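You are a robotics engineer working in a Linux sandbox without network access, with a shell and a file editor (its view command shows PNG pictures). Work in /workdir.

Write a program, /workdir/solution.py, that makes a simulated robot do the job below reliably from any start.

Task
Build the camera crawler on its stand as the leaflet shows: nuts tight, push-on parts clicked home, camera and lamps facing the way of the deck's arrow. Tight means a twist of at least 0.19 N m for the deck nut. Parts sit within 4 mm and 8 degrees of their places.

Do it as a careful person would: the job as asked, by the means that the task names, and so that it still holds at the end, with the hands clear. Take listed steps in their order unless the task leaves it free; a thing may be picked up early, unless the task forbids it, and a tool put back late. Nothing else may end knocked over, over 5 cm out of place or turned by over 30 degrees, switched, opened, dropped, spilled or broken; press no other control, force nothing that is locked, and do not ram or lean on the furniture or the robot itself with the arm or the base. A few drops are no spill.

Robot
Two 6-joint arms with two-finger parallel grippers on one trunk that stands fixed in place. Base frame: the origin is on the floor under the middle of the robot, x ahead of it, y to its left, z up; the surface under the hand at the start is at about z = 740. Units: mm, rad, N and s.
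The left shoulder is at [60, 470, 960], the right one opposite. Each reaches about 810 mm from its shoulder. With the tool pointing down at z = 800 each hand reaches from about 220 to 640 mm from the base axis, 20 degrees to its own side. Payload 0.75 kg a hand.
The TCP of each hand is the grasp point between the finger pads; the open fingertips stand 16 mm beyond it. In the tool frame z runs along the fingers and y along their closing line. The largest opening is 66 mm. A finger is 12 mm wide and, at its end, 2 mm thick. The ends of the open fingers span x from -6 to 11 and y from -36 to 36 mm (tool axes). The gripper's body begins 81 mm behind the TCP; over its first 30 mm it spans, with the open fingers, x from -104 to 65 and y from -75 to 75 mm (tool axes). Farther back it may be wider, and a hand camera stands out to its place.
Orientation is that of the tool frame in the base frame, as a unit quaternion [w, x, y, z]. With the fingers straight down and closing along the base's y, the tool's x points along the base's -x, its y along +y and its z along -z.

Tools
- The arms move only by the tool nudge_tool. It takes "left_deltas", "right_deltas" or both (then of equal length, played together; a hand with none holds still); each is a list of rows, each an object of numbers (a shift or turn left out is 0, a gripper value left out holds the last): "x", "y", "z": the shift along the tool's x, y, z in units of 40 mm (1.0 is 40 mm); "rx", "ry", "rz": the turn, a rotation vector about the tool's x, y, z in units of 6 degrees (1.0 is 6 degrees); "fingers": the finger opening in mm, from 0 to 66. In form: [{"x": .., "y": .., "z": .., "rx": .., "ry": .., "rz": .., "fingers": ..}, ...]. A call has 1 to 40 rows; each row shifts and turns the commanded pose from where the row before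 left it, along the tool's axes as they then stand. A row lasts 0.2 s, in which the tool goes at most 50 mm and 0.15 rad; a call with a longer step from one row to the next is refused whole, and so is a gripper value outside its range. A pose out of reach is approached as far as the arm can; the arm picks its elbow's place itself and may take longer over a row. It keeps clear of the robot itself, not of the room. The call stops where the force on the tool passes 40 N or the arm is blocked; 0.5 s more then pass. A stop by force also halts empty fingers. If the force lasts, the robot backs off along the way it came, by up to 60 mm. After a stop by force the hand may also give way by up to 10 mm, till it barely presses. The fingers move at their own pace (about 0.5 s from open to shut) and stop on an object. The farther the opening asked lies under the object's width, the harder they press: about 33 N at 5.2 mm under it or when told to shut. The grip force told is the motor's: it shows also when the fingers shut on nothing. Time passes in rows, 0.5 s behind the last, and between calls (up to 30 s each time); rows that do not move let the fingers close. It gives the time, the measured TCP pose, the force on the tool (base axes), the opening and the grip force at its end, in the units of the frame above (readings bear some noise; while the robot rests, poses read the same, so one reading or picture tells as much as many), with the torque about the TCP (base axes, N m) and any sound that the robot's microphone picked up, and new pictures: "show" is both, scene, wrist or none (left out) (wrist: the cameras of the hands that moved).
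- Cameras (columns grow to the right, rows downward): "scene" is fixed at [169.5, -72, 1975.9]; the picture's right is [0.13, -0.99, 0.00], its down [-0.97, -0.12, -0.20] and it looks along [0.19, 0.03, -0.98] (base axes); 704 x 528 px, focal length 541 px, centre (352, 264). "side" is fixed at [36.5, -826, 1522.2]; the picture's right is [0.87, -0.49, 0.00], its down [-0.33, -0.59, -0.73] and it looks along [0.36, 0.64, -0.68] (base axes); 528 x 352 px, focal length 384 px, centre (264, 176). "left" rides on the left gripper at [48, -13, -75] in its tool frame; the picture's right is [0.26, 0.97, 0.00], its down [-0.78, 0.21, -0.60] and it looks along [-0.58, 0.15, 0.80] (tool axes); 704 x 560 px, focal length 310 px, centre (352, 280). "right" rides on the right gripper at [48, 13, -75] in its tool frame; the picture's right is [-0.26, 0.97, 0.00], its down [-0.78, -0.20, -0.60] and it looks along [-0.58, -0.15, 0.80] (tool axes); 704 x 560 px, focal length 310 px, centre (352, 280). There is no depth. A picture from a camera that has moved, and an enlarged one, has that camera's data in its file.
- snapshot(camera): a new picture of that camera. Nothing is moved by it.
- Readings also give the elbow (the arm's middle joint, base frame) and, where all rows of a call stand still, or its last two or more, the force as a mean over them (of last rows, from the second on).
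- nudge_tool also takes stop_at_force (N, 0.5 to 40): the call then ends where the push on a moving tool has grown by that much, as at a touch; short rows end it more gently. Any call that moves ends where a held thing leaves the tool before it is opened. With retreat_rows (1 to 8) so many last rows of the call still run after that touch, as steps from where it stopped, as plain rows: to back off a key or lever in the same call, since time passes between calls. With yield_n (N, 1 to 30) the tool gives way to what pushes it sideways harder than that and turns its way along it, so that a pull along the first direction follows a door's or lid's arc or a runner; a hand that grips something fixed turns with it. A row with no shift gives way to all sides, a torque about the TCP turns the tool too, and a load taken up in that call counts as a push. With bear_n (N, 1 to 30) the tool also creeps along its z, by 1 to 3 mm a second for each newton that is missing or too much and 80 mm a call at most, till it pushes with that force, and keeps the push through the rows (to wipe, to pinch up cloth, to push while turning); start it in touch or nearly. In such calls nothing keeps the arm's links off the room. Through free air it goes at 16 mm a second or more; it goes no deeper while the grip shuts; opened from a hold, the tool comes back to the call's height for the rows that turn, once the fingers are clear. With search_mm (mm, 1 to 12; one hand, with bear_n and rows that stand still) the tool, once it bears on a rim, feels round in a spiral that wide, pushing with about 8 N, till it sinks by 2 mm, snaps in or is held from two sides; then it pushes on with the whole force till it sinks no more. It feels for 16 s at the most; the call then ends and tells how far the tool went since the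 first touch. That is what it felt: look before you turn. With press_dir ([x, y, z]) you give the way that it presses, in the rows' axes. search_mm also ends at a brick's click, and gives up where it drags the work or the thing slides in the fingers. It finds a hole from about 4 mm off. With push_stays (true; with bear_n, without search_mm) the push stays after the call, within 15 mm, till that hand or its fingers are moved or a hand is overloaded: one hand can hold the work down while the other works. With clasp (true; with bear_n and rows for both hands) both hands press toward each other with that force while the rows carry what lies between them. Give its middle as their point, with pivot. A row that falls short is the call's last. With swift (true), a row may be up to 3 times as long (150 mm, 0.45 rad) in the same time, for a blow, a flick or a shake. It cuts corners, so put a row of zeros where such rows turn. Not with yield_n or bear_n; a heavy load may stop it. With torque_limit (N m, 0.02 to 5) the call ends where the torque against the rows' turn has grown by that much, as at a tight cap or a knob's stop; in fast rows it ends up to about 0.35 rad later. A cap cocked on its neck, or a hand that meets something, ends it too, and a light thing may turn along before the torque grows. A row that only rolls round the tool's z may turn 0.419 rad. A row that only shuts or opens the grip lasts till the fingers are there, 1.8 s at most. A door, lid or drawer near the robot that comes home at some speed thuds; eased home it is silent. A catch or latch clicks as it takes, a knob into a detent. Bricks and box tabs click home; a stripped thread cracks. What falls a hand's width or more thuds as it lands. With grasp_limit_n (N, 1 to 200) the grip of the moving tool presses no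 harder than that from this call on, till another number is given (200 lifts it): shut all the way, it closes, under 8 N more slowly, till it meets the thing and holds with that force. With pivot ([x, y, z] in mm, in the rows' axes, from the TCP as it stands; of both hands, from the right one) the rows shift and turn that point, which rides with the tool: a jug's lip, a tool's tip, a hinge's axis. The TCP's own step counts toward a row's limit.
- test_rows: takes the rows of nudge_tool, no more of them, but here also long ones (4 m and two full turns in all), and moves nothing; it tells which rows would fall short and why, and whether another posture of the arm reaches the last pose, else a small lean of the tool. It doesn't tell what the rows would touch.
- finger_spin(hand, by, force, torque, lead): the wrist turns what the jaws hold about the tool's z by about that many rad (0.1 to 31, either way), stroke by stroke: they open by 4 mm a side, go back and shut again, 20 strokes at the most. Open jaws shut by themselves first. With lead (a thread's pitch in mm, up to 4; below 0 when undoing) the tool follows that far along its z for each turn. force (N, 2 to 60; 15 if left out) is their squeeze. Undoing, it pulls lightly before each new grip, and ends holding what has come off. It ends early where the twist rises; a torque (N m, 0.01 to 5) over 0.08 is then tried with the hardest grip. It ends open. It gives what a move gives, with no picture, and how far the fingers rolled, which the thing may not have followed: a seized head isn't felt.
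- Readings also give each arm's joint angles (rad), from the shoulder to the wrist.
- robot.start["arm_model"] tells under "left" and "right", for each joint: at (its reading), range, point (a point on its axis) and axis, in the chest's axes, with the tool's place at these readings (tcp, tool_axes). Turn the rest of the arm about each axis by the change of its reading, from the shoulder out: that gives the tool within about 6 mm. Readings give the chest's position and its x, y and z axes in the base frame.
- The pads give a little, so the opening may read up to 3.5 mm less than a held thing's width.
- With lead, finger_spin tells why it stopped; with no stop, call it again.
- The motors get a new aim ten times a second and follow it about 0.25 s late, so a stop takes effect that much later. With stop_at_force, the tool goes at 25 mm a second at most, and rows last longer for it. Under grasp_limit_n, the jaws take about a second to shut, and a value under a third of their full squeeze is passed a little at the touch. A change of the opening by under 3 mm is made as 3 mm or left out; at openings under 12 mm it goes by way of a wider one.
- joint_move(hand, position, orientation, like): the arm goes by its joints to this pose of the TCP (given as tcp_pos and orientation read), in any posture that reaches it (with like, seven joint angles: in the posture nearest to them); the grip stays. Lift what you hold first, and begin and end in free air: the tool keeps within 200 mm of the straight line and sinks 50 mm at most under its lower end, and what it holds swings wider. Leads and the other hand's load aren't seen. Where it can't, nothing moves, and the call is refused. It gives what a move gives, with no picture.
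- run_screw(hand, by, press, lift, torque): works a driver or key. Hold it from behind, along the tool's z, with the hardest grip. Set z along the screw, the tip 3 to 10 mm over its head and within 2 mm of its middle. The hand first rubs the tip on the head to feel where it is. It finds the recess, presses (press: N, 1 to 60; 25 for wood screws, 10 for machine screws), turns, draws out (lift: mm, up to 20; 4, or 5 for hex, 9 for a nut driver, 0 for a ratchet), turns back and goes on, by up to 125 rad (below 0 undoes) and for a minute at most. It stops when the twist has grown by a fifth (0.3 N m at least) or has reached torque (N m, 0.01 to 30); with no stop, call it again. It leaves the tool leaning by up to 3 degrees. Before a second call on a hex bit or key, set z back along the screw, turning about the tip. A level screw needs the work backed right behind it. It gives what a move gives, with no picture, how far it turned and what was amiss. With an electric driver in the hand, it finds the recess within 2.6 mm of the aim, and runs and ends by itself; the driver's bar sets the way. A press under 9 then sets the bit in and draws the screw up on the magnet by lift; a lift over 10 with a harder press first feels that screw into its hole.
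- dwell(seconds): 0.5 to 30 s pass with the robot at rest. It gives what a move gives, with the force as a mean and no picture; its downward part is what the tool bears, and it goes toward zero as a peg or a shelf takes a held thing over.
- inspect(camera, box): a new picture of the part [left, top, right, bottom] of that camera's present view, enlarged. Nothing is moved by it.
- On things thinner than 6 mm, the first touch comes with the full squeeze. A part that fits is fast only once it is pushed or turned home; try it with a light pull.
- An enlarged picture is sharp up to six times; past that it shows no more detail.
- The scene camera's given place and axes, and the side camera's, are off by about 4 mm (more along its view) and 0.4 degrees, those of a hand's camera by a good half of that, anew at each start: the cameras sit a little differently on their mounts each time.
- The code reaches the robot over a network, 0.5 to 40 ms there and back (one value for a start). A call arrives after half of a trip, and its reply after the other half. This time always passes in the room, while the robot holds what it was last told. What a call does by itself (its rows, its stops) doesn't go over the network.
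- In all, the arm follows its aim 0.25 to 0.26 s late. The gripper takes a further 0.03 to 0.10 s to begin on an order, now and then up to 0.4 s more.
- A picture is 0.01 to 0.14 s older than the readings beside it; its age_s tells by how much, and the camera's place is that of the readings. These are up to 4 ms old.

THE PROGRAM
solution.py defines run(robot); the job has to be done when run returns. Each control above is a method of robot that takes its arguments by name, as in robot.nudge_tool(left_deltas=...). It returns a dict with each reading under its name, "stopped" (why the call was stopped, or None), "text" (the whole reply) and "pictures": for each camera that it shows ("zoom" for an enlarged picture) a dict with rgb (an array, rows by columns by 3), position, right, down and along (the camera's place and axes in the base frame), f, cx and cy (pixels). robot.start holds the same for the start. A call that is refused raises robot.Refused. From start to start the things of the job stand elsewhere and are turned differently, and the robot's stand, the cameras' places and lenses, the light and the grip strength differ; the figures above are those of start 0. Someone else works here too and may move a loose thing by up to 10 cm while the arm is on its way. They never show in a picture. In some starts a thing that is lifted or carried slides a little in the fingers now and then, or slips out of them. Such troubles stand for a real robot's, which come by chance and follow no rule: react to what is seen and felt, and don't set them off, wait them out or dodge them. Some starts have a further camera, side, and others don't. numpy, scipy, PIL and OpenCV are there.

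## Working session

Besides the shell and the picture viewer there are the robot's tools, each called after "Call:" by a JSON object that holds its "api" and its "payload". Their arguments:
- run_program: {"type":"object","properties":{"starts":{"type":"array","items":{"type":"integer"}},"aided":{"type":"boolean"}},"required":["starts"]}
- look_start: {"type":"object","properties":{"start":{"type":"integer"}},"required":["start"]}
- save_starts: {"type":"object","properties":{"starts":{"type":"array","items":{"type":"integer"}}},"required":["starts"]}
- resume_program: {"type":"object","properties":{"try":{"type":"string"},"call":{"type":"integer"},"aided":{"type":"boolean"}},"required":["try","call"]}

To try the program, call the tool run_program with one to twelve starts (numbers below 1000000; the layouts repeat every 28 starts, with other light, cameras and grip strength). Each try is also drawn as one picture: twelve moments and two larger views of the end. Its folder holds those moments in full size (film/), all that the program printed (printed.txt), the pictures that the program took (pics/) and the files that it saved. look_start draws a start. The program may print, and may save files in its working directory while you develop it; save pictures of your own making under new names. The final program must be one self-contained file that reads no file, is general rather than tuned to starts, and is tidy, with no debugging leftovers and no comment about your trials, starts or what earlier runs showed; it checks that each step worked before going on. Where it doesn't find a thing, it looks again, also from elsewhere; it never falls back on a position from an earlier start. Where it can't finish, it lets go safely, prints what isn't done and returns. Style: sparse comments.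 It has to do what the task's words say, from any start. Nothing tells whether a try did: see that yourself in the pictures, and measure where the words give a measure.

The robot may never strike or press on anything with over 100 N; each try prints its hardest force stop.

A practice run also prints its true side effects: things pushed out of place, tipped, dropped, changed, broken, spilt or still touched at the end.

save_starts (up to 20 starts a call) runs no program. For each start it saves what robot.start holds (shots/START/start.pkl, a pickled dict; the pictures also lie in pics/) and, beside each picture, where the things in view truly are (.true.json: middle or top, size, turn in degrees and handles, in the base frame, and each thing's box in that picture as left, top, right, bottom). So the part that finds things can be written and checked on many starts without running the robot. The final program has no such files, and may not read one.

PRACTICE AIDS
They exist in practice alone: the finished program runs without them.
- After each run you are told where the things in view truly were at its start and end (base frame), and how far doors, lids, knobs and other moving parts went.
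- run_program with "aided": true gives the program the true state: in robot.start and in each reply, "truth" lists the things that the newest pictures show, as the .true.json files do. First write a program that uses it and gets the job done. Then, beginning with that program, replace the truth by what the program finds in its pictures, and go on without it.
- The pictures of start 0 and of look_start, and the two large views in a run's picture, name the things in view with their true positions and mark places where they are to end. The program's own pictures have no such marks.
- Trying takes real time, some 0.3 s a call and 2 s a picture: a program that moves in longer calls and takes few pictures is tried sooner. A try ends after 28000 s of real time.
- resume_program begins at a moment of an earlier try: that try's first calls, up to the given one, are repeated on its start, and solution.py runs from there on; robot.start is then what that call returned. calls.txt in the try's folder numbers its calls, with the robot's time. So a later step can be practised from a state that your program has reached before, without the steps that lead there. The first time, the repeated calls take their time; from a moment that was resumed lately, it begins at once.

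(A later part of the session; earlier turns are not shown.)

```bash
cd /workdir/dev; cat p6_find.py; cat p5_arm.py
```

```text
# ---------------------------------------------------------------- finding things

AREA_LO, AREA_HI = np.array([190, -720]), np.array([900, 940])
TRUNK_FRONT, TRUNK_TOP = 174, 900
HUE = np.array([0.1, 0.17, 0.15, 0.09, 0.05, 0.13, 0.055, 0.05, 0.09, 0.04, 0.07])
LIGHT = np.array([(70, 190), (35, 140), (45, 200), (50, 170), (45, 135), (60, 185), (75, 195), (32, 105), (8, 66),
                  (178, 255), (60, 255)])


def relief(shape, T):
    """The corner cell and the heights of the shape's top on a 1 mm grid."""
    corners = apply(T, shape.corners.reshape(-1, 3))
    lo, hi = np.floor(corners.min(0)[:2]).astype(int), np.ceil(corners.max(0)[:2]).astype(int) + 1
    heights = np.full(hi - lo, TABLE, np.float32)
    for s, box_corners in zip(shape.solids, corners.reshape(-1, 8, 3)):
        a, b = np.floor(box_corners.min(0)[:2]).astype(int), np.ceil(box_corners.max(0)[:2]).astype(int) + 1
        x, y = np.mgrid[a[0]:b[0], a[1]:b[1]]
        eye, down = apply(inv(T), np.stack([x, y, np.full(x.shape, 2000)], -1)), -T[2, :3]
        slope = s.planes[:, :3] @ down + 1e-9
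        t = -(eye @ s.planes[:, :3].T + s.planes[:, 3]) / slope
        enter, leave = t[..., slope < 0].max(-1, initial=0), t[..., slope > 0].min(-1, initial=1e6)
        if s.axis:
            w = unit(s.axis[1] - s.axis[0])
            o, e = np.cross(eye - s.axis[0], w), np.cross(down, w) + 1e-6
            disc = (o @ e) ** 2 - e @ e * ((o * o).sum(-1) - s.radius ** 2)
            root = np.sqrt(np.maximum(disc, 0))
            enter, leave = np.maximum(enter, (-o @ e - root) / (e @ e)), np.minimum(leave, (root - o @ e) / (e @ e))
        patch = heights[a[0] - lo[0]:b[0] - lo[0], a[1] - lo[1]:b[1] - lo[1]]
        np.maximum(patch, np.where(enter < leave, 2000 - enter, 0), out=patch)
    return lo, heights


class Terrain:
    """The heights of things on the table, on a 1 mm grid."""

    def __init__(self, things):
        self.heights = np.full(AREA_HI - AREA_LO, TABLE, np.float32)
        self.wider = {0: self.heights}
        for thing in things:
            if thing.relief is None or not np.allclose(thing.relief[0], thing.T, atol=2e-3):
                thing.relief = thing.T, *relief(thing.shape, thing.T)
            corner, heights = thing.relief[1] - AREA_LO, thing.relief[2]
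            a, b = np.maximum(corner, 0), np.minimum(corner + heights.shape, self.heights.shape)
            if (b > a).all():
                patch, (i, j), (k, m) = self.heights[a[0]:b[0], a[1]:b[1]], a - corner, b - corner
                np.maximum(patch, heights[i:k, j:m], out=patch)

    def under(self, points, margin=0):
        if margin not in self.wider:
            disc = cv2.getStructuringElement(cv2.MORPH_ELLIPSE, (2 * margin + 1,) * 2)
            self.wider[margin] = cv2.dilate(self.heights, disc)
        return lookup(self.wider[margin], points)

    def room(self, points, margin=0):
        """How high the lowest of the points stands over what lies within the margin of it, be that the robot's trunk."""
        return (points[..., 2] - np.where(points[..., 0] < TRUNK_FRONT + margin / 2, TRUNK_TOP, self.under(points, margin))).min(-1)


def lookup(grid, points):
    cell = np.clip((points[..., :2] - AREA_LO + 0.5).astype(int), 0, np.array(grid.shape) - 1)
    return grid[cell[..., 0], cell[..., 1]]


def settled(kind, T, terrain, eye):
    """The resting pose next to T, on the line of sight from eye; None where the thing isn't lying on level ground."""
    up = min((rest[2, :3] @ S[:3, :3].T for rest in kind.rests for S in kind.twins), key=lambda u: -u @ T[2, :3])
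    if angle(up, T[2, :3]) > 14:
        return None
    middle = apply(T, kind.shape.middle)
    T = frame(middle, align(T[:3, :3] @ up, EZ)) @ frame(-middle) @ T
    points = apply(T, kind.shape.skin)
    low = points[:, 2].min()
    level = np.median(terrain.under(points[points[:, 2] < low + 1]))
    T = frame((middle - eye) * (level - low) / (middle - eye)[2]) @ T
    points = apply(T, kind.shape.skin)
    flat = np.ptp(terrain.under(points[points[:, 2] < level + 1], 2)) < 1 and terrain.room(points) > -0.5
    return T if flat and abs(level - low) < 14 else None


def fit_lying(view, kind, T, terrain, others, mm):
    """Fit a thing that lies about, and most likely on level ground."""
    found = seek(view, kind.shape, T, spread((mm, mm, 5), 8), others, mm, (0, -12, 12) if mm > 8 else (0,))
    T = settled(kind, found.T, terrain, view.T[:3, 3])
    if T is None:
        return found
    level = fit([view], kind.shape, T, spread((3, 3, 0.4), (0.5, 0.5, 5)), others, (6, 3))
    sunk = apply(T, kind.shape.skin)[:, 2].min() - apply(found.T, kind.shape.skin)[:, 2].min() > 2.5
    return level if level.score > (0.6 if sunk else 0.85) * found.score else found


def paint_odds(rgb):
    """For each pixel, the log odds of each paint against the bare ground, and how much it looks like the table."""
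    rgb = rgb.astype(np.float32)
    hue, light = tint(rgb), np.log(rgb.mean(-1) + 1)

    def like(centre, width, lo, hi, glare=0.0):
        centre = centre * np.clip(hue @ centre / (centre @ centre), 1 - glare, 1)[..., None]
        off = ((hue - centre) ** 2).sum(-1) / width ** 2 + (light - np.clip(light, np.log(lo), np.log(hi))) ** 2 / 0.01
        return (1 + off / 6) ** -4

    table = like(tint(TABLE_GREY), 0.035, 112, 176)
    likes = [like(TINTS[p], HUE[p], *LIGHT[p], 0.35 * (p <= GREEN)) for p in range(len(HUE))]
    ground = table + likes[WOOD] + 0.25 * like(tint(TABLE_GREY), 0.04, 80, 120)
    odds = [np.log((a + 0.04) / ((table if p == WOOD else ground) + 0.04)) for p, a in enumerate(likes)]
    odds[METAL] = np.maximum(odds[METAL], 0.2)
    return np.clip(np.dstack(odds), -2, 2.5).astype(np.float32), table


def marked(view, kind, T, others=()):
    """From -1 to 1: whether the kind's mark shows where this pose puts it; 0 where the view can't tell."""
    if kind not in MARKS:
        return 0.0
    normal, inside, beside, _ = MARKS[kind]
    facing = unit(apply(inv(T), view.T[:3, 3]) - inside.mean(0)) @ normal
    colours = []
    for points in (inside, beside):
        c = apply(inv(view.T) @ T, points + normal)
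        seen = view.shows(apply(T, points), 2) & (cast([(kind.shape, T), *others], view.T, c / c[:, 2:])[0] > c[:, 2] - 2)
        if facing < 0.12 or seen.mean() < 0.3:
            return 0.0
        colours.append(view.sample(view.pixels(apply(T, points[seen]))).mean(0) + 15)
    contrast = np.log(colours[0][0] / colours[1][0]) * (1 if kind in (BATTERY, RECEIVER) else -1)
    if kind is LAMP:
        contrast = 1.5 * (0.38 - tint(colours[0])[1])
    return float(np.clip(contrast / 0.16 - 1, -1, 1) * min(1, facing / 0.35))


def lookalikes(kind, T):
    return [T] + [T @ S for S in (MARKS[kind].lookalikes if kind in MARKS else ())]


class Thing:
    """Something on the table; votes gather the evidence for each of its lookalike poses."""

    on_stand = None

    def __init__(self, kind, T):
        self.kind, self.shape, self.T, self.relief = kind, kind.shape, T, None
        self.votes = np.zeros(len(lookalikes(kind, T)))

    @property
    def middle(self):
        return apply(self.T, self.shape.middle)

    @property
    def sure(self):
        return self.votes[0] > self.votes[1:].max(initial=-9) + 0.75

    def vote(self, view, others=(), terrain=None):
        """Weigh the lookalike poses by the view and take the likeliest; given the terrain, the thing lies on it."""
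        def laid(T):
            rest = settled(self.kind, T, terrain, view.T[:3, 3])
            return fit_lying(view, self.kind, T if rest is None else rest, terrain, others, 4)

        poses = lookalikes(self.kind, self.T)
        if len(poses) > 1:
            evidence = np.zeros(len(poses))
            if terrain and self.kind is LAMP:
                poses, scores, _, _ = zip(*map(laid, poses))
                evidence = 5 * (np.array(scores) - max(scores))
            evidence += [marked(view, self.kind, T, others) for T in poses]
            self.votes += min(1.0, 0.4 / view.grain(self.middle)) * evidence
            best = int(self.votes.argmax())
            self.T, self.votes = poses[best], np.roll(self.votes, -best)
            if terrain and best:
                self.T = laid(self.T).T


Find = namedtuple("Find", "merit T")


class Finder:
    """Finds things in a white-balanced view, given those that are known already and points where there are none."""

    def __init__(self, view, known, ghosts=()):
        self.view, self.known = view, []
        self.small = view.shrunk(1.8 / view.grain(view.on_level(view.size / 2, TABLE)))
        self.odds, table = paint_odds(self.small.rgb)
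        v, u = np.indices(table.shape) + 0.5
        ground = self.small.on_level(np.dstack([u, v]), TABLE)[..., :2]
        self.within_reach = np.min([np.linalg.norm(ground - shoulder(side)[:2], axis=2) for side in SIDES], 0) < 770
        self.bare = ((table > 0.12) & ((ground > AREA_LO) & (ground < AREA_HI)).all(-1)).astype(np.uint8)
        labels, stats = cv2.connectedComponentsWithStats(cv2.morphologyEx(self.bare, cv2.MORPH_OPEN, np.ones((5, 5))))[1:3]
        large = (stats[:, 4] > 0.15 * stats[1:, 4].max(initial=1))[labels] & (labels > 0)
        self.top = np.zeros_like(self.bare)
        if large.any():
            cv2.fillConvexPoly(self.top, cv2.convexHull(cv2.findNonZero(large.astype(np.uint8))), 1)
        self.open = (cv2.dilate(self.top, np.ones((25, 25))) > 0) & (self.small.render(view.hidden) == ANY)
        for point in ghosts:
            self.open &= np.linalg.norm(np.dstack([u, v]) - self.small.pixels(point), axis=2) > 14
        self.rims = cv2.erode(self.top, np.ones((5, 5))) == 0
        self.odds[self.rims] *= np.where(np.arange(len(HUE)) < WOOD, 0.5, 0).astype(np.float32)
        blue = cv2.morphologyEx((self.odds[..., BLUE] > np.where(self.rims, 0.8, 1.6)).astype(np.uint8), cv2.MORPH_CLOSE, np.ones((7, 7)))
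        for contour in cv2.findContours(blue, cv2.RETR_EXTERNAL, cv2.CHAIN_APPROX_SIMPLE)[0]:
            if cv2.contourArea(contour) * 1.8 ** 2 > 6500:
                cloth = cv2.dilate(cv2.fillConvexPoly(0 * blue, cv2.convexHull(contour), 1), np.ones((7, 7))) > 0
                self.open[cloth] = self.top[cloth] = 0
        for thing in known:
            self.accept(thing)

    def ground(self):
        """Where the bare table and what stands on it are, on the terrain's grid."""
        x, y = np.mgrid[AREA_LO[0]:AREA_HI[0], AREA_LO[1]:AREA_HI[1]]
        uv = self.small.pixels(np.dstack([x, y, np.full(x.shape, TABLE)])).astype(np.float32)
        return cv2.remap(self.top, uv, None, cv2.INTER_NEAREST)

    def accept(self, thing):
        self.known.append(thing)
        covered = (self.small.render([(thing.shape, thing.T)]) != ANY).astype(np.uint8)
        if thing.kind in (RACK, BOARD):
            self.odds[covered > 0, WOOD] = 0
            line = outline(self.small, thing.shape, thing.T)
            u, v = self.small.pixels(apply(thing.T, line.points)).astype(int).T
            covered[:] = 0
            covered[v, u] = 1
        else:
            self.open &= cv2.dilate(covered, np.ones((21, 21) if thing.kind is LEAFLET else (3, 3))) == 0
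        self.rims |= cv2.dilate(covered, np.ones((5, 5))) > 0

    def reopen(self):
        """Search also where the known things don't look as they should."""
        paints = self.small.render([(t.shape, t.T) for t in self.known if t.kind not in FIXTURES] + self.view.hidden)
        odd = (paints < METAL) & (np.take_along_axis(self.odds, np.minimum(paints, METAL)[..., None], 2)[..., 0] < 0)
        odd = cv2.dilate(cv2.morphologyEx(odd.astype(np.uint8), cv2.MORPH_OPEN, np.ones((4, 4))), np.ones((9, 9))) > 0
        self.open, self.rims = self.open | odd, self.rims & ~odd

    def seeds(self, kind, most):
        """The likeliest pixels for that kind, by its key paint or else by contrast."""
        grey = np.log(self.small.rgb.mean(2, dtype=np.float32) + 10)
        if kind is NUT:
            signal = np.abs(grey - cv2.GaussianBlur(grey, (0, 0), 3)) * ~self.rims * self.within_reach
        else:
            signal = np.maximum(self.odds[..., kind.key], 0)
        size = {WHEEL: 7, CAMERA: 5, BAR: 3, ANTENNA: 3}.get(kind, kind.shape.reach / 6)
        signal = cv2.GaussianBlur(signal * self.open, (0, 0), size)
        found, first = [], signal.max()
        while len(found) < most and signal.max() > 0.25 * first:
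            found.append(cv2.minMaxLoc(signal)[3])
            cv2.circle(signal, found[-1], int(3.2 * size), 0, -1)
        return np.array(found).reshape(-1, 2) + 0.5

    def support(self, kind, T):
        """From 0 to 1: how well the paints are where this pose puts them."""
        paints = self.small.render([(kind.shape, T)])
        v, u = np.nonzero(paints != ANY)
        return float((self.odds[v, u, paints[v, u]] * self.open[v, u]).sum()) * self.small.grain(T[:3, 3]) ** 2

    def guesses(self, kind, seed):
        """Poses near the seed, best first, from matching the kind's silhouettes in paint."""
        reach, middle = kind.shape.reach, self.small.on_level(seed, TABLE + 15)
        k = max(1, round(min(reach / 16, 9) / self.small.grain(middle)))
        r = int(1.15 * reach / self.small.grain(middle) / k) + 1
        paints = np.unique(kind.shape.paint)
        corner = seed.astype(int) - 2 * r * k
        v, u = (np.clip(corner[i] + np.arange(4 * r * k), 0, self.small.size[i] - 1) for i in (1, 0))
        window = self.odds[np.ix_(v, u, paints)] * self.open[np.ix_(v, u)][..., None]
        window = window.reshape(4 * r, k, 4 * r, k, -1).mean((1, 3))
        lens = View(np.zeros((2 * r, 2 * r, 3)), self.small.f / k, *((self.small.centre - corner) / k - r), self.small.T)
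        yaws = range(-24, 25, 6) if kind in FIXTURES else range(0, 360, 15)
        found = []
        for n, rest in enumerate(kind.rests):
            ground = self.small.on_level(seed, TABLE + 4 + apply(rest, kind.shape.middle)[2]) * (1, 1, 0) + (0, 0, TABLE + 4)
            tried = []
            for yaw in yaws:
                T = frame(ground) @ turn(EZ, yaw) @ rest
                if tried and (np.abs((T @ kind.twins)[:, None, :3, :3] - tried).max((2, 3)) < 0.02).any():
                    continue
                tried.append(T[:3, :3])
                mask = (lens.render([(kind.shape, T)])[..., None] == paints).astype(np.float32)
                _, best, _, at = cv2.minMaxLoc(cv2.matchTemplate(window, mask, cv2.TM_CCORR))
                c = apply(T, kind.shape.middle)
                found.append(Find(best * (1 - 0.01 * n), frame(lens.on_level(lens.pixels(c) + at - r, c[2]) - c) @ T))
        return sorted(found, key=lambda f: -f.merit)

    def lay(self, kind, T, terrain):
        """The pose slid along the line of sight till it lies on the terrain."""
        for _ in range(2):
            sight, points = apply(T, kind.shape.middle) - self.view.T[:3, 3], apply(T, kind.shape.skin)
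            sunk = np.sort(terrain.under(points) - points[:, 2])[-4] if kind not in FIXTURES else TABLE - T[2, 3]
< truncated lines 282-325 >
...ind in FIXTURES or self.open[uv[:, 1], uv[:, 0]].mean() > 0.5):
                things.append(thing)
                self.accept(thing)
        return things

    def find(self, kind, count):
        """Up to count new things of that kind."""
        fixtures = [t for t in self.known if t.kind in FIXTURES]
        places = [t.T @ T for t in fixtures if t.kind is RACK for T in RACK_PLACES.get(kind, ())]
        places = [T for T in places if all(t.kind is not kind or norm(t.T[:3, 3] - T[:3, 3]) > 15 for t in self.known)]
        things = self.take(kind, count, places, 5)
        terrain = Terrain([t for t in self.known if t.kind in (*FIXTURES, STAND) or t.on_stand is not None])
        for thorough in (False, False, True):
            if len(things) < count:
                poses = [self.lay(kind, T, terrain) for T in self.shortlist(kind, count - len(things), thorough)]
                things += self.take(kind, count - len(things), poses, 10 + kind.shape.reach / 15, thorough)
        for thing in things if kind not in FIXTURES else ():
            T = settled(kind, thing.T, terrain, self.view.T[:3, 3])
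            thing.T = thing.T if T is None else T
        return things


# ---------------------------------------------------------------- the arms

FRICTION = np.array([4.5, 13.5, 6.0, 3.0, 1.8, 5.0]) / 1000
STIFFNESS = np.array([75, 265, 200, 55, 100, 12]) * 1000.0
SLIP = np.array([1.6, 2.7, 3.0, 1.2, 1.8, 1.6]) / 1000
JOINT_SETS = np.array(list(itertools.product((0, 1), repeat=6)))
WIDEST = 66.0
BLADES = Shape([hull([(x, side * (33 + y), z) for xs, ys, z in (((-1.4, 8.8), (0, 0.8), 16.5), ((-20.4, 18.7), (5.3, 26), -36))
                      for x in xs for y in ys], BLACK) for side in BOTH], 1.0)
BLADES.edges = BLADES.edges[BLADES.edges[:, 2] > -25]


class Trouble(Exception):
    """A step did not go as planned."""


class Missing(Trouble):
    """A thing was looked for everywhere, in vain."""


@lru_cache
def finger_shape(opening):
    """What the fingers hide from their camera."""
    solids, y = [], opening / 2
    for s in BOTH:
        levels = (((-2.4, 9.8), (-0.5, 1.8), 17.5), ((-27, 23), (6, 29), -52))
        solids += [hull([(x, s * (y + t), z) for xs, ts, z in levels for x in xs for t in ts], FINGER),
                   rod((22, s * (y + 5), -48), (22, s * (y + 24), -48), 10.5, FINGER),
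                   box((-24, 24), (s * (y + 6), s * (y + 28)), (-82, -52), FINGER)]
    return Shape(solids, 50)


def zoom_box(view, points):
    """The smallest box of the picture's own shape that holds the points, as far as the picture does."""
    uv = np.clip(view.pixels(points), 0, view.size)
    half = view.size * np.clip((np.ptp(uv, axis=0) / view.size).max(), 1 / 6, 1) / 2
    middle = np.clip((uv.min(0) + uv.max(0)) / 2, half, view.size - half)
    return [float(x) for x in np.r_[middle - half, middle + half]]


class Arm:
    """Moves one arm in true joint angles, which are the readings plus offsets."""

    def __init__(self, robot, side):
        self.robot, self.side = robot, side
        self.lens = View.of(robot.start["pictures"][side])
        self.offsets, self.drift, self.gains = np.zeros(6), np.zeros(3), np.ones(3)
        self.load = self.hold = self.pick = self.plainness = self.snapped = None
        self.read(robot.start)
        self.mount = self.told_mount = frame((47.63, -12.65 * SIDES[side], -75), self.pose[:3, :3].T @ self.lens.T[:3, :3])
        self.drift = (self.lens.T @ inv(self.mount))[:3, 3] - self.pose[:3, 3]
        self.read(robot.start)
        self.aim = self.joints.copy()
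        self.way, self.bias, self.sag = np.zeros((3, 6))
        self.opening, self.adrift = WIDEST, False

    def read(self, reply):
        w, x, y, z = reply[self.side + "_orientation"]
        told = frame(reply[self.side + "_tcp_pos"] + self.drift, Rotation.from_quat([x, y, z, w]).as_matrix())
        joints = inverse(self.side, told)
        if np.isnan(joints).any():
            joints = np.delete(reply[self.side + "_joint angles"], 2) * np.where([1, 0, 0, 1, 0, 1], -SIDES[self.side], 1)
        self.joints, self.width, self.reply = joints, reply[self.side + "_grip_width"], reply
        self.force = np.array(reply[self.side + "_ft_force"])  #D
        self.snapped = self.snapped or "snap" in reply["text"].partition("heard:")[2].partition("\n")[0]

    @property
    def q(self):
        return self.joints + self.offsets

    @property
    def pose(self):
        return forward(self.side, self.q)

    @property
    def holding(self):
        return self.width > self.load.kind.widths[self.pick.grip] - 6

    def solve(self, T):
        """Joint angles for the pose, or for one a little nearer where it needs the arm's full stretch."""
        inward = unit(shoulder(self.side) - apply(T, -HAND * EZ))
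        for mm in range(25):
            q = inverse(self.side, frame(mm * inward) @ T)
            if q[2] - self.offsets[2] - ELBOW_BEND > 0.16:
                if abs(q[5] - self.q[5]) > 5 and abs(q[5]) > 3:
                    q[5] -= 2 * np.pi * np.sign(q[5])
                return q
        raise Trouble("a pose is out of reach")

    def rows_to(self, aim):
        aim = np.clip(aim, LOWEST, HIGHEST)
        for n in itertools.count(max(1, int(np.abs(aim - self.aim).max() / 0.14))):
            poses = [forward(self.side, q) for q in np.linspace(self.aim, aim, n + 1)]
            steps = np.array([gap(a, b) for a, b in zip(poses, poses[1:])])
            if np.linalg.norm(steps[:, :3], axis=1).max() < 42 and np.linalg.norm(steps[:, 3:], axis=1).max() < 0.14:
                self.aim = aim
                return [row_between(a, b) for a, b in zip(poses, poses[1:])]

    def send(self, rows, **options):
        while rows:
            self.read(self.robot.nudge_tool(**{self.side + "_deltas": rows[:40]}, **options))
            trace("nudge", self, len(rows), options)  #D
            rows = rows[40:]
            if self.reply["stopped"] or "out of reach" in self.reply["text"] or "search_mm" in options:
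                self.aim, self.bias, self.adrift = self.joints + self.sag, self.sag, True
                if not options:
                    raise Trouble(f"the {self.side} arm was stopped: {self.reply['stopped'] or 'out of reach'}")
                break

    def give(self, force, tip):
        """How far the joints give when the tip, a point in the tool's frame, pushes with that force."""
        return jacobian(self.side, self.q).T @ np.r_[force, np.cross(self.pose[:3, :3] @ tip, force)] / STIFFNESS

    def push(self, force, tip):
        ahead = self.give(-force * EZ, tip)
        self.send(self.rows_to(self.joints + self.bias + ahead + np.clip(ahead, -FRICTION, FRICTION)) + [{}] * 4)

    def press(self, most, tip, lowest):
        """Push down ever harder, till something snaps, the force is the most allowed or the tip has sunk to that height."""
        force, level = 5, apply(self.pose, tip)[2]
        for _ in range(16):
            self.push(force, tip)
            before, level = level, apply(self.pose, tip)[2]
            trace("say", "push", force, level - lowest, self.force, self.width)  #D
            if self.snapped or level < lowest or (force == most and before - level < 1):
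                break
            force = min(force + 4 * (before - level < 1.5), most)
        self.follow([self.q], free=False)

    def feel(self, force, search):
        """Feel round for a way down."""
        self.send([{}] * 5, bear_n=force, search_mm=search, press_dir=(-forward(self.side, self.aim)[2, :3]).tolist())

    def roll(self, by, **options):
        """Turn only the last joint; gives the twist against it."""
        self.send(self.rows_to(self.aim + by * np.eye(6)[5]) + [{}] * 3, **options)
        return -float(self.reply[self.side + "_wrist_torque"] @ self.pose[:3, 2])

    def anchor(self):
        """In free air, make the robot's commanded pose the one that is reckoned with here."""
        if self.adrift:
            aim, like = self.joints + self.sag, self.reply[self.side + "_joint angles"]
            T = forward(self.side, aim)
            x, y, z, w = Rotation.from_matrix(T[:3, :3]).as_quat().tolist()
            before = self.pose  #D
            self.read(self.robot.joint_move(hand=self.side, position=(T[:3, 3] - self.drift).tolist(),
                                            orientation=[w, x, y, z], like=list(like)))
            trace("say", "anchor", mmdeg(gap(before, self.pose)), (self.sag * 1e3).round())  #D
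            self.aim, self.bias, self.adrift = aim, self.sag, False

    def follow(self, path, free=True, opening=None):
        """Go through these joint angles, aiming ahead of each joint's friction; then ease off."""
        rows, last = [], self.q
        for q in path:
            way = np.sign(q - last) * (np.abs(q - last) > 1e-4)
            self.way = np.where(way != 0, way, self.way)
            rows += self.rows_to(q - self.offsets + self.bias + way * FRICTION)
            last = q
        rows += [{}, {}] + self.rows_to(q - self.offsets + self.bias)
        if opening is not None and opening != self.opening:
            self.opening = rows[0]["fingers"] = float(opening)
        self.send(rows)
        if free:
            self.bias = self.bias + 0.5 * (q - self.q)

    def line(self, T, **options):
        """Go straight to the pose."""
        start = self.pose
        step = gap(start, T)
        n = 1 + int(max(norm(step[:3]) / 25, norm(step[3:]) / 0.1))
        self.follow([self.solve(moved(start, step * (i + 1) / n)) for i in range(n)], **options)

    def miss(self, T):
        step = gap(self.pose, T)
        return max(norm(step[:3]), 60 * norm(step[3:]))

    def trim(self, T, tip=PAD, upward=0.3):
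        """Make a small move toward the pose with only those joints that are worth moving; tells whether any were.
        What counts is the place of the tip, a point in the tool's frame, and its height only by that share."""
        lever = np.eye(6)
        lever[:3, 3:] = -skew(self.pose[:3, :3] @ tip)
        weights = np.array([[1], [1], [upward], [50], [50], [50]]) * lever
        J, miss = weights @ jacobian(self.side, self.q), weights @ gap(self.pose, T)
        steps = np.linalg.pinv(J * JOINT_SETS[:, None], 1e-6) @ miss * JOINT_SETS
        slips = np.linalg.norm(J, axis=0) * SLIP * JOINT_SETS * np.where(steps * self.way > 0, 0.5, 1)
        step = steps[np.argmin(((steps @ J.T - miss) ** 2 + slips ** 2).sum(1))]
        if step.any():
            self.follow([self.q + step / 2, self.q + step])
        return bool(step.any())

    def reach(self, T, within=0.7, tries=4, tip=PAD, upward=0.3):
        """Go straight to the pose and correct what is left."""
        if self.miss(T) > 6:
            self.line(T)
        for _ in range(tries):
            off = (apply(T, tip) - apply(self.pose, tip)) * (1, 1, upward)
            trace("reach", off, gap(self.pose, T))  #D
            if max(norm(off), 40 * norm(gap(self.pose, T)[3:])) < within or not self.trim(T, tip, upward):
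                break

    def grip(self, opening):
        self.opening = float(opening)
        self.send([{"fingers": self.opening}])

    def camera(self, joints=None):
        return forward(self.side, (self.joints if joints is None else joints) + self.offsets) @ self.mount

    def picture(self, points=None):
        """A view from the hand, enlarged round the points, and the joint readings that go with it."""
        if points is None:
            picture = self.robot.snapshot(camera=self.side)["pictures"][self.side]
        else:
            whole = View(self.lens.rgb, self.lens.f, *self.lens.centre, self.camera())
            picture = self.robot.inspect(camera=self.side, box=zoom_box(whole, points))["pictures"]["zoom"]
        view = View.of(picture, self.gains)
        joints = inverse(self.side, view.T @ inv(self.told_mount))
        view.joints = self.joints if np.isnan(joints).any() else joints
        view.T = self.camera(view.joints)
        view.hand = view.T @ inv(self.mount)
        view.hidden = [(finger_shape(round(self.width)), view.hand)]
        return view

    def find_fingers(self, views):
        """Set the camera's mount by the open fingers in its views."""
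        views = [View(v.rgb, v.f, *v.centre, self.told_mount) for v in views]
        prior = spread(2, 0.25)
        starts = [seek(v, BLADES, np.eye(4), prior, (), 5, depths=(-2.5, 0, 2.5)) for v in views[:3]]
        found = fit(views, BLADES, np.eye(4), prior, spans=(4, 2), start=max(starts, key=lambda f: f.score).T)
        trace("fingers", self.side, found.score, gap(np.eye(4), found.T))  #D
        if found.score > 0.3:
            self.mount = inv(found.T) @ self.told_mount


Sighting = namedtuple("Sighting", "arm joints thing seen info")


def sighting(arm, view, thing, found, prior):
    """What a fit tells of the thing's pose before the camera, apart from the prior and with the slop of the arm."""
    back = np.kron(np.eye(2), view.T[:3, :3].T)
    doubt = np.linalg.inv(found.info - 0.9 * prior) + np.linalg.inv(spread(*((0.5, 0.15) if arm else (1.0, 0.5))))
    return Sighting(arm, view.joints if arm else view.T, thing, inv(view.T) @ found.T,
                    np.linalg.cholesky(np.linalg.inv(back @ doubt @ back.T)).T)


def calibrate(arms, sightings, flat):
    """Solve for joint offsets, camera mounts, the scene camera's error and the poses of the things seen."""
    things = list(dict.fromkeys(s.thing for s in sightings))
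    sizes = np.concatenate([np.r_[[0.03] * 6, [0.3] * 3, [0.3 * DEG] * 3]] * 2 + [[4, 4, 7, 0.007, 0.007, 0.007]] +
                           [[20, 20, 0.2, 0.001, 0.001, 0.2] if t in flat else [20, 20, 10, 0.2, 0.2, 0.2] for t in things])

    def unpack(x):
        x = (x * sizes).reshape(-1, 6)
        mounts = [moved(shift(z=10), x[2 * i + 1]) @ shift(z=-10) @ arm.mount for i, arm in enumerate(arms)]
        return (x[0], x[2]), mounts, moved(np.eye(4), x[4]), [moved(t.T, step) for t, step in zip(things, x[5:])]

    def misses(x):
        offsets, mounts, scene, poses = unpack(x)
        out = []
        for s in sightings:
            i = arms.index(s.arm) if s.arm else None
            eye = forward(s.arm.side, s.joints + offsets[i]) @ mounts[i] if s.arm else s.joints @ scene
            out.append(s.info @ gap(s.seen, inv(eye) @ poses[things.index(s.thing)]))
        return np.r_[np.ravel(out), x]

    result = least_squares(misses, np.zeros(len(sizes)), loss="soft_l1", f_scale=1.5, max_nfev=25, ftol=1e-4)
    offsets, mounts, scene, poses = unpack(result.x)
    trace("calibrate", np.abs(result.fun[:6 * len(sightings)]).reshape(-1, 6).max(1), (result.x * sizes)[:30].reshape(-1, 6) * [1e3, 1e3, 1e3, 1e3, 1e3, 1e3])  #D
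    for arm, offset, mount in zip(arms, offsets, mounts):
        arm.offsets, arm.mount = offset, mount
    for thing, T in zip(things, poses):
        thing.T = T
    return scene
```

```bash
cd /workdir/dev; cat p4_parts.py; cat brief.sh tr.sh mk.sh; cat show.py | head -60
```

```text
# ---------------------------------------------------------------- the kit

BOTH = (-1, 1)
PAD = np.array([3.6, 0.0, 9.0])
TIP = np.array([3.6, 0.0, 16.5])


def pin(x, y, zs, radius, tip):
    return [rod((x, y, zs[0]), (x, y, zs[1] - 1.5), radius, METAL, False), peg(x, y, (zs[1] - 0.9, zs[1]), tip, METAL)]


def bevelled(x, y, z, bevel, paint):
    return hull([(i * (x - b), j * (y - b), k * (z - bevel + b)) for i, j, k in itertools.product(BOTH, repeat=3)
                 for b in (0, bevel)], paint)


def stand_solids():
    solids = [box((-85, 85), (-48, 48), (0, 12), MOSS, 2), box((-55, 55), (-36, 36), (12, 46), MOSS)]
    for i, j in itertools.product(BOTH, BOTH):
        levels = ((46, 55, 28.8), (52.4, 55, 28.8), (56, 53.5, 31))
        solids.append(hull([(i * x, j * y, z) for z, end, face in levels for x in (34, end) for y in (face, 36)], MOSS))
    return solids


def chassis_solids():
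    solids, wall = [box((-35.7, 35.7), (-18.2, 18.2), (0, 14), SLATE)], (0, 26)
    for i in BOTH:
        solids += [box((-35.7, 35.7), (i * 18.2, i * 28), wall, SLATE), box((i * 35.7, i * 56), (-28, 28), wall, SLATE),
                   box((i * 56, i * 60.4), (-49.5, 49.5), wall, SLATE), box((i * 95.6, i * 100), (-49.5, 49.5), wall, SLATE),
                   box((i * 60.4, i * 95.6), (-4.4, 4.4), wall, SLATE), box((i * 100, i * 125), (-26, 26), (0, 10), SLATE),
                   peg(i * 50, 0, (26, 43.8), 7.4, METAL), *pin(i * 50, 0, (43.8, 61.3), 3, 1.9)]
        for j in BOTH:
            side = (j * 45.6, j * 49.5)
            solids += [box((i * 60.4, i * 95.6), (j * 4.4, j * 45.6), (0, 10), SLATE),
                       box((i * 60.4, i * 73.4), side, wall, SLATE), box((i * 82.6, i * 95.6), side, wall, SLATE),
                       box((i * 73.4, i * 82.6), side, (0, 17.2), SLATE), *pin(i * 113, j * 16, (10, 25.5), 2.9, 2)]
    return solids


def deck_solids():
    solids = [box((-100, 100), (-48, 48), (0, 4), ORANGE), *walls(0, 0, (9.4, 9.4), 5.9, (4, 22), ORANGE),
              *walls(-83, 0, (12.4, 20.4), 2.4, (4, 10), ORANGE),
              hull([(x, y, z) for x, y in ((72, 9.4), (72, -9.4), (97.3, 0)) for z in (3, 4.1)], WHITE)]
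    for i in BOTH:
        solids += [peg(i * 50, 0, (3.5, 4.05), 3.7, BLACK), *pin(-86, i * 38, (4, 15.4), 2.4, 1.2),
                   *pin(38, i * 40, (4, 15.1), 2.9, 1.5), *pin(-38, i * 40, (4, 15.1), 2.9, 1.5),
                   hull([(82 + a * h, i * 30 + b * h, z) for h, z in ((3.7, 4), (3.7, 13.7), (2.6, 15))
                         for a in BOTH for b in BOTH], BLACK)]
    return solids


def bar_solids():
    half = [(38, 0, 19)] + [(21 + 17 * np.cos(a), 0, 76.5 + 17 * np.sin(a)) for a in np.linspace(0, np.pi / 2, 4)]
    path = half + [(-x, y, z) for x, y, z in half[::-1]]
    return [peg(i * 38, 0, (0, 19), 6.9, BLACK) for i in BOTH] + [rod(a, b, 5, METAL, False) for a, b in zip(path, path[1:])]


def rack_solids():
    return [box((-168, 168), (-134.5, 134.5), (0, 9), WOOD), *walls(132, -88, (9.5, 9.5), 9, (9, 24), WOOD),
            *(box((x, x + 40), (-22, 118), (9, 31), WOOD) for x in (30, 120)),
            *(box((x - 3.6, x + 3.6), (-3.6, 3.6), (9, 19), WOOD) for x in (-62, -128))]


def leans(centre, axis, width, cost=0.0, pad=PAD, most=180):
    """Tool poses that pinch at centre along axis, up to most degrees from above, each with its width and its cost."""
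    R = np.c_[np.cross(axis, np.roll(axis, 1)), axis, np.roll(axis, 1)]
    poses = [frame(centre, R) @ turn(EY, degrees) @ turn(EZ, roll) @ shift(*-pad)
             for degrees in range(0, 360, 15) for roll in (0, 180)]
    return [(T, width, cost) for T in poses if angle(T[:3, 2], -EZ) < most + 1]


def spins(step):
    return [turn(EZ, degrees) for degrees in range(0, 360, step)]


class Kind:
    """A kind of thing. It looks the same in its twin poses and can lie with each of its rests pointing up;
    lays are the rests that it may be put down in."""

    def __init__(self, name, solids, count=1, key=None, twins=spins(360), rests=(EZ,), lays=(0,), grips=(), pitch=2.0):
        self.name, self.count, self.key, self.twins = name, count, key, np.array(twins)
        self.shape = Shape(solids, pitch)
        self.rests = [self.resting(unit(up)) for up in rests]
        self.lays = [self.rests[i] for i in lays]
        self.grips, self.widths, self.grip_costs = (np.array([grip[i] for grip in grips]) for i in range(3))

    def resting(self, up):
        T = frame(R=align(up, EZ) if up[2] > -0.999 else rot(EX * np.pi))
        return shift(*-apply(T, self.shape.middle)[:2], -apply(T, self.shape.skin)[:, 2].min()) @ T

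    def twin_near(self, T, guess):
        return min(T @ self.twins, key=lambda S: norm(gap(S, guess) * (1, 1, 1, 50, 50, 50)))


def propped(x, z, degrees):
    return np.array([x, np.tan(degrees * DEG), z])


SIX_WAYS = (EZ, EY, -EY, EX, -EX, -EZ)
LEAFLET = Kind("leaflet", [hull([(x + t, y, z) for x, z in ((0, 3), (149, 260)) for y in (-210, 210) for t in (0, 3)], WHITE)],
               key=WHITE, pitch=6)
RACK = Kind("parts rack", rack_solids(), key=WOOD, pitch=4)
BOARD = Kind("board", [box((-167, 167), (-128, 128), (0, 9), WOOD),
                       *(box((x - 5, x + 5), (-106, -22), (9, 18), WOOD) for x in (-8, 132))], key=WOOD, pitch=4)
STAND = Kind("stand", stand_solids(), key=MOSS, twins=spins(180),
             grips=[g for j in BOTH for z, cost in ((54.4, 0), (56, 0.5))
                    for g in leans((44, j * 32.4, z), EY, 7.2, cost, most=45) + leans((44.5, j * 32.4, z), EX, 21, cost + 1, most=45)])
CHASSIS = Kind("chassis", chassis_solids(), key=SLATE, twins=spins(180), grips=leans((0, 0, 14), EY, 56))
DECK = Kind("deck", deck_solids(), key=ORANGE, grips=leans((0, 0, 15), EY, 30.6) + leans((0, 0, 15), EX, 30.6))
WHEEL = Kind("wheel unit", [box((-17, 17), (-20, 20), (-13.5, 15.6), METAL), box((-12.2, 12.2), (-16.8, 1.9), (15, 15.8), BLACK),
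                            rod((0, 31.4, 0), (0, 52, 0), 38, BLACK), rod((0, 30, 0), (0, 52.6, 0), 22, YELLOW),
                            rod((0, 20, 0), (0, 31.4, 0), 2, METAL)], 4, BLACK,
             rests=(propped(0, 1, 25.6), EZ, propped(1, 0, 22.5), propped(-1, 0, 22.5), propped(0, -1, 23.8), -EY, EY), lays=(0, 2, 3, 5),
             grips=leans((0, 2, 10), EX, 34, most=60) + leans((0, 0, 12.5), EX, 34, 0.4, most=45) + leans((0, -2, 0), EX, 34, 0.3)
             + leans((0, -2, 1), EZ, 29.5, 0.3)
             + [(turn(EY, a) @ T, *rest) for a in range(0, 360, 30) for T, *rest in leans((0, 41.7, 31.5), EY, 20.6, 3, most=15)])
BATTERY = Kind("battery", [bevelled(35, 17.5, 13.5, 1.5, BLUE)], key=BLUE, twins=spins(180),
               rests=(EZ, EY, -EZ, EX), lays=(0, 1, 3),
               grips=leans((0, 0, 8.5), EY, 35, most=60) + leans((0, 0, 0), EY, 35, 0.3) + leans((0, 0, 0), EZ, 27, 0.3)
               + leans((22, 0, 0), EY, 35, 1))
RECEIVER = Kind("receiver", [bevelled(12, 20, 12, 1.4, GREEN)], key=GREEN, twins=spins(180),
                rests=(EZ, EX, -EZ, EY), lays=(0, 1),
                grips=leans((0, 0, 4), EY, 40, most=75) + leans((0, 0, 2), EX, 24) + leans((0, 0, 0), EY, 40, 0.3))
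BUMPER = Kind("bumper", [box((-11, 11), (-45, 45), (0, 20), RED, 1.5), *(peg(0, j * 16, (-0.05, 20.05), 3.6, BLACK) for j in BOTH)],
              2, RED, twins=spins(180) + [shift(z=20) @ turn(axis, 180) for axis in (EX, EY)], rests=(EZ, EX, EY), lays=(0, 1, 2),
              grips=leans((0, 0, 21.5), EX, 22, most=45) + leans((0, 0, 11), EX, 22) + leans((0, 0, 10), EZ, 20)
              + leans((0, 34, 10), EZ, 20, 1) + leans((0, 34, 10), EX, 22, 1))
CAMERA = Kind("mast camera", [box((-9, 9), (-9, 9), (0, 46), BLACK), box((-26, 22), (-20, 20), (46, 82), WHITE, 3.5),
                              rod((22, 0, 64), (34, 0, 64), 13, BLACK)], key=BLACK, rests=SIX_WAYS, lays=(1, 2, 3, 5),
              grips=leans((0, 0, 64), EY, 40) + leans((4, 0, 64), EX, 60, 0.7) + leans((-18, 0, 64), EZ, 36, 1)
              + [g for axis in (EX, EY) for g in leans((0, 0, 32), axis, 18, 1.5) + leans((0, 0, 18), axis, 18, 2.5)])
LAMP = Kind("lamp", [*walls(0, 0, (4.5, 4.5), 4.5, (0, 12), YELLOW), box((-14, 14), (-12, 12), (12, 36), YELLOW, 2.5),
                     rod((13, 0, 24), (15, 0, 24), 9.3, METAL)], 2, YELLOW, rests=SIX_WAYS, lays=(0, 1, 2, 3),
            grips=leans((0, 0, 24), EY, 24) + leans((0.5, 0, 24), EX, 29) + leans((0, 0, 18), EZ, 36, 1.5))
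NUT = Kind("deck nut", [peg(0, 0, (0, 11), 9, METAL), peg(0, 0, (11, 25), 12.3, METAL), peg(0, 0, (-0.05, 25.05), 3.3, BLACK)],
           2, twins=spins(15), rests=(EZ, EX, -EZ), lays=(0, 1),
           grips=leans((0, 0, 18), EY, 24.6, pad=PAD * EZ) + leans((0, 0, 26), EY, 24.6, 1.5, most=45)
           + leans((0, 0, 23.5), EY, 24.6, 3, PAD + 5 * EZ, 60), pitch=1.5)
ANTENNA = Kind("antenna", [peg(0, 0, (0, 30), 6.5, BLACK), peg(0, 0, (30, 92.3), 3.3, BLACK)], 2, BLACK, twins=spins(15),
               rests=(EZ, EX), grips=leans((0, 0, 21), EY, 13) + leans((0, 0, 21), EY, 13, 3, TIP))
BAR = Kind("roll bar", bar_solids(), 2, BLACK, twins=spins(180), rests=(EZ, EY),
           grips=leans((0, 0, 93.5), EY, 10, pad=PAD + EZ) + leans((38, 0, 50), EX, 10, 3)
           + leans((38, 0, 12), EX, 13.8, 4, TIP))
FIXTURES = (LEAFLET, RACK, BOARD)
KINDS = (*FIXTURES, STAND, DECK, CHASSIS, BATTERY, RECEIVER, BUMPER, WHEEL, LAMP, CAMERA, BAR, ANTENNA, NUT)
RACK_PLACES = {WHEEL: [shift(x, y, 47) @ turn(EZ, 90) for x in (50, 140) for y in (5.5, 93.5)],
               BAR: [shift(22.5, y, 9) for y in (-68, -114)],
               ANTENNA: [shift(-62, y, 9) for y in (108.5, 58.5)]}


def tips(centre, opening, *axes):
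    """Tool poses with the fingertips, so far apart along one of the axes, on a part's top."""
    return opening, np.array([T for axis in axes for T, *_ in leans(centre, axis, opening, pad=TIP, most=45)])


PRESSES = {CHASSIS: tips((0, 0, 26), 44, EY), WHEEL: tips((0, 2, 15.6), 18, EX, EY), BATTERY: tips((0, 0, 13.5), 20, EX, EY),
           BUMPER: tips((0, 0, 20), 50, EY), DECK: tips((0, 0, 4), 56, EX, EY), NUT: tips((0, 0, 25), 13, EY),
           RECEIVER: tips((0, 0, 12), 12, EX, EY), CAMERA: tips((0, 0, 82), 14, EX, EY), LAMP: tips((0, 0, 36), 5, EX, EY),
           ANTENNA: tips((0, 0, 92.3), 0, EY), BAR: tips((0, 0, 98.5), 26, EX)}


def mark(normal, level, inside, beside, lookalikes):
    """A label, lens or hole on one face: points in it and beside it, and the poses that only it tells apart."""
    u, v = np.roll(normal, 1), np.roll(normal, 2)
    return Mark(normal, *(np.array([normal * level + a * u + b * v for a, b in p]) for p in (inside, beside)), lookalikes)


def grid(us, vs):
    return list(itertools.product(us, vs))


Mark = namedtuple("Mark", "normal inside beside lookalikes")
MARKS = {
    WHEEL: mark(EZ, 15.7, grid((-7, 0, 7), (-12, -7, -2)), grid((-8, 0, 8), (7, 11, 15)), [turn(EY, a) for a in (90, 180, 270)]),
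    LAMP: mark(EX, 14.5, grid((-4, 0, 4), (20, 24, 28)), grid((-9.3, 9.3), (14.7, 33.3)), spins(90)[1:]),
    BUMPER: mark(EZ, 20, grid((-1, 1), (-17, -15, 15, 17)), grid((-3, 3), (-28, 0, 28)),
                 [shift(z=10) @ turn(EY, 90) @ shift(z=-10)]),
    BATTERY: mark(EZ, 13.5, grid(range(-24, 25, 2), (-1.5, 0, 1.5)), grid(range(-24, 25, 8), (-9, 9)), [turn(EX, 180)]),
    RECEIVER: mark(EZ, 12, grid((-1.5, 0, 1.5), range(-13, 14)), grid((-7.5, 7.5), range(-12, 13, 6)),
                   [turn(EY, a) for a in (90, 180, 270)]),
    NUT: mark(EZ, 25, grid((-1, 1), (-1, 1)), grid((-5, 5), (-5, 5)), []),
}
#!/bin/bash
# brief.sh run [from] [to] [regex]
awk -v a=${2:-0} -v b=${3:-99999} '{n=substr($1,2)+0; if ($1 !~ /^\[/ || (n>=a && n<=b)) print}' /workdir/runs/$1*/log.txt | grep -E "${4:-say (hover|felt|seen|push)|TEXT|fit seated|trouble|Error|File}" | sed -E 's/nudge_tool the (right|left) tool went since the first touch//; s/stopped in row [0-9]+ \((right|left) hand\)//; s/ say / /; s/it sank and bears again, or is held from two sides CMD=MEAS/SANK/; s/ +/ /g; s/ F \[[^]]*\] w [0-9.]+ t [0-9]+//; s/ at \[.*//' | cut -c1-${5:-150}
#!/bin/bash
# tr.sh run-dir-prefix : troubles, briefly
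for d in /workdir/runs/$1*; do echo "== $(basename $d)"; grep -E "TROUBLE|CHECKPOINT" $d/log.txt | awk '/CHECKPOINT/{n=$3} /TROUBLE/{print $0 " n=" n}' | sed -E "s/TROUBLE (the )?//; s/@ \[.*'([a-z_]+)', '([a-z_]+)'\]/<\1.\2>/; s/; the commanded.*one//; s/stopped in row [0-9]+ \([a-z]+ hand\): //" | cut -c1-110 | tr '\n' ';' | fold -w 2000; echo; done
#!/bin/bash
# mk.sh [try call] [experiment.py] : dev build of solution.py
cd /workdir/dev; (echo 'import os; os.environ["OMP_NUM_THREADS"] = os.environ["OPENBLAS_NUM_THREADS"] = "1"'; cat p[1-9]_*.py dev.py; echo 'cv2.setNumThreads(1)') > ../solution.py
if [ -n "$2" ]; then echo "RESUME = ('$1', $2)" >> ../solution.py; shift 2; fi
if [ -n "$1" ]; then cat $1 >> ../solution.py; fi
python3 -m py_compile ../solution.py
# show.py run [tags] [from] [to] [size] [cols]: overlay of the logged fits
from lib import *
R=None; src=open('/workdir/dev/dev.py').read(); exec(src[src.index('class Un'):src.index('def trace')])
def fits(run):
    f=open(glob.glob(f'/workdir/runs/{run}*/fits.pkl')[0],'rb'); out=[]
    while True:
        try: d=Un(f).load()
        except EOFError: return out
        d['view']=View(cv2.imdecode(d['jpg'],1),d['f'],*d['centre'],d['T']); out.append(d)
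if __name__=='__main__':
    a=sys.argv[1:]+[None]*6; tags=(a[1] or 'all').split(','); lo,hi=int(a[2] or 0),int(a[3] or 99999); size=int(a[4] or 330); ims=[]
    for d in fits(a[0]):
        if ('all' in tags or d['tag'] in tags) and lo<=d['n']<=hi and d['view'].size[0]>8:
            ims.append(draw(d['view'],d['kind'].shape,d['found'].T,d['others'],pad=40,size=size,text=f"{d['n']} {d['tag']} {d['found'].score:.2f} {d['found'].count:.0f}"))
    print(len(ims)); save(tile(ims[:40],int(a[5] or 1500//size)))
```

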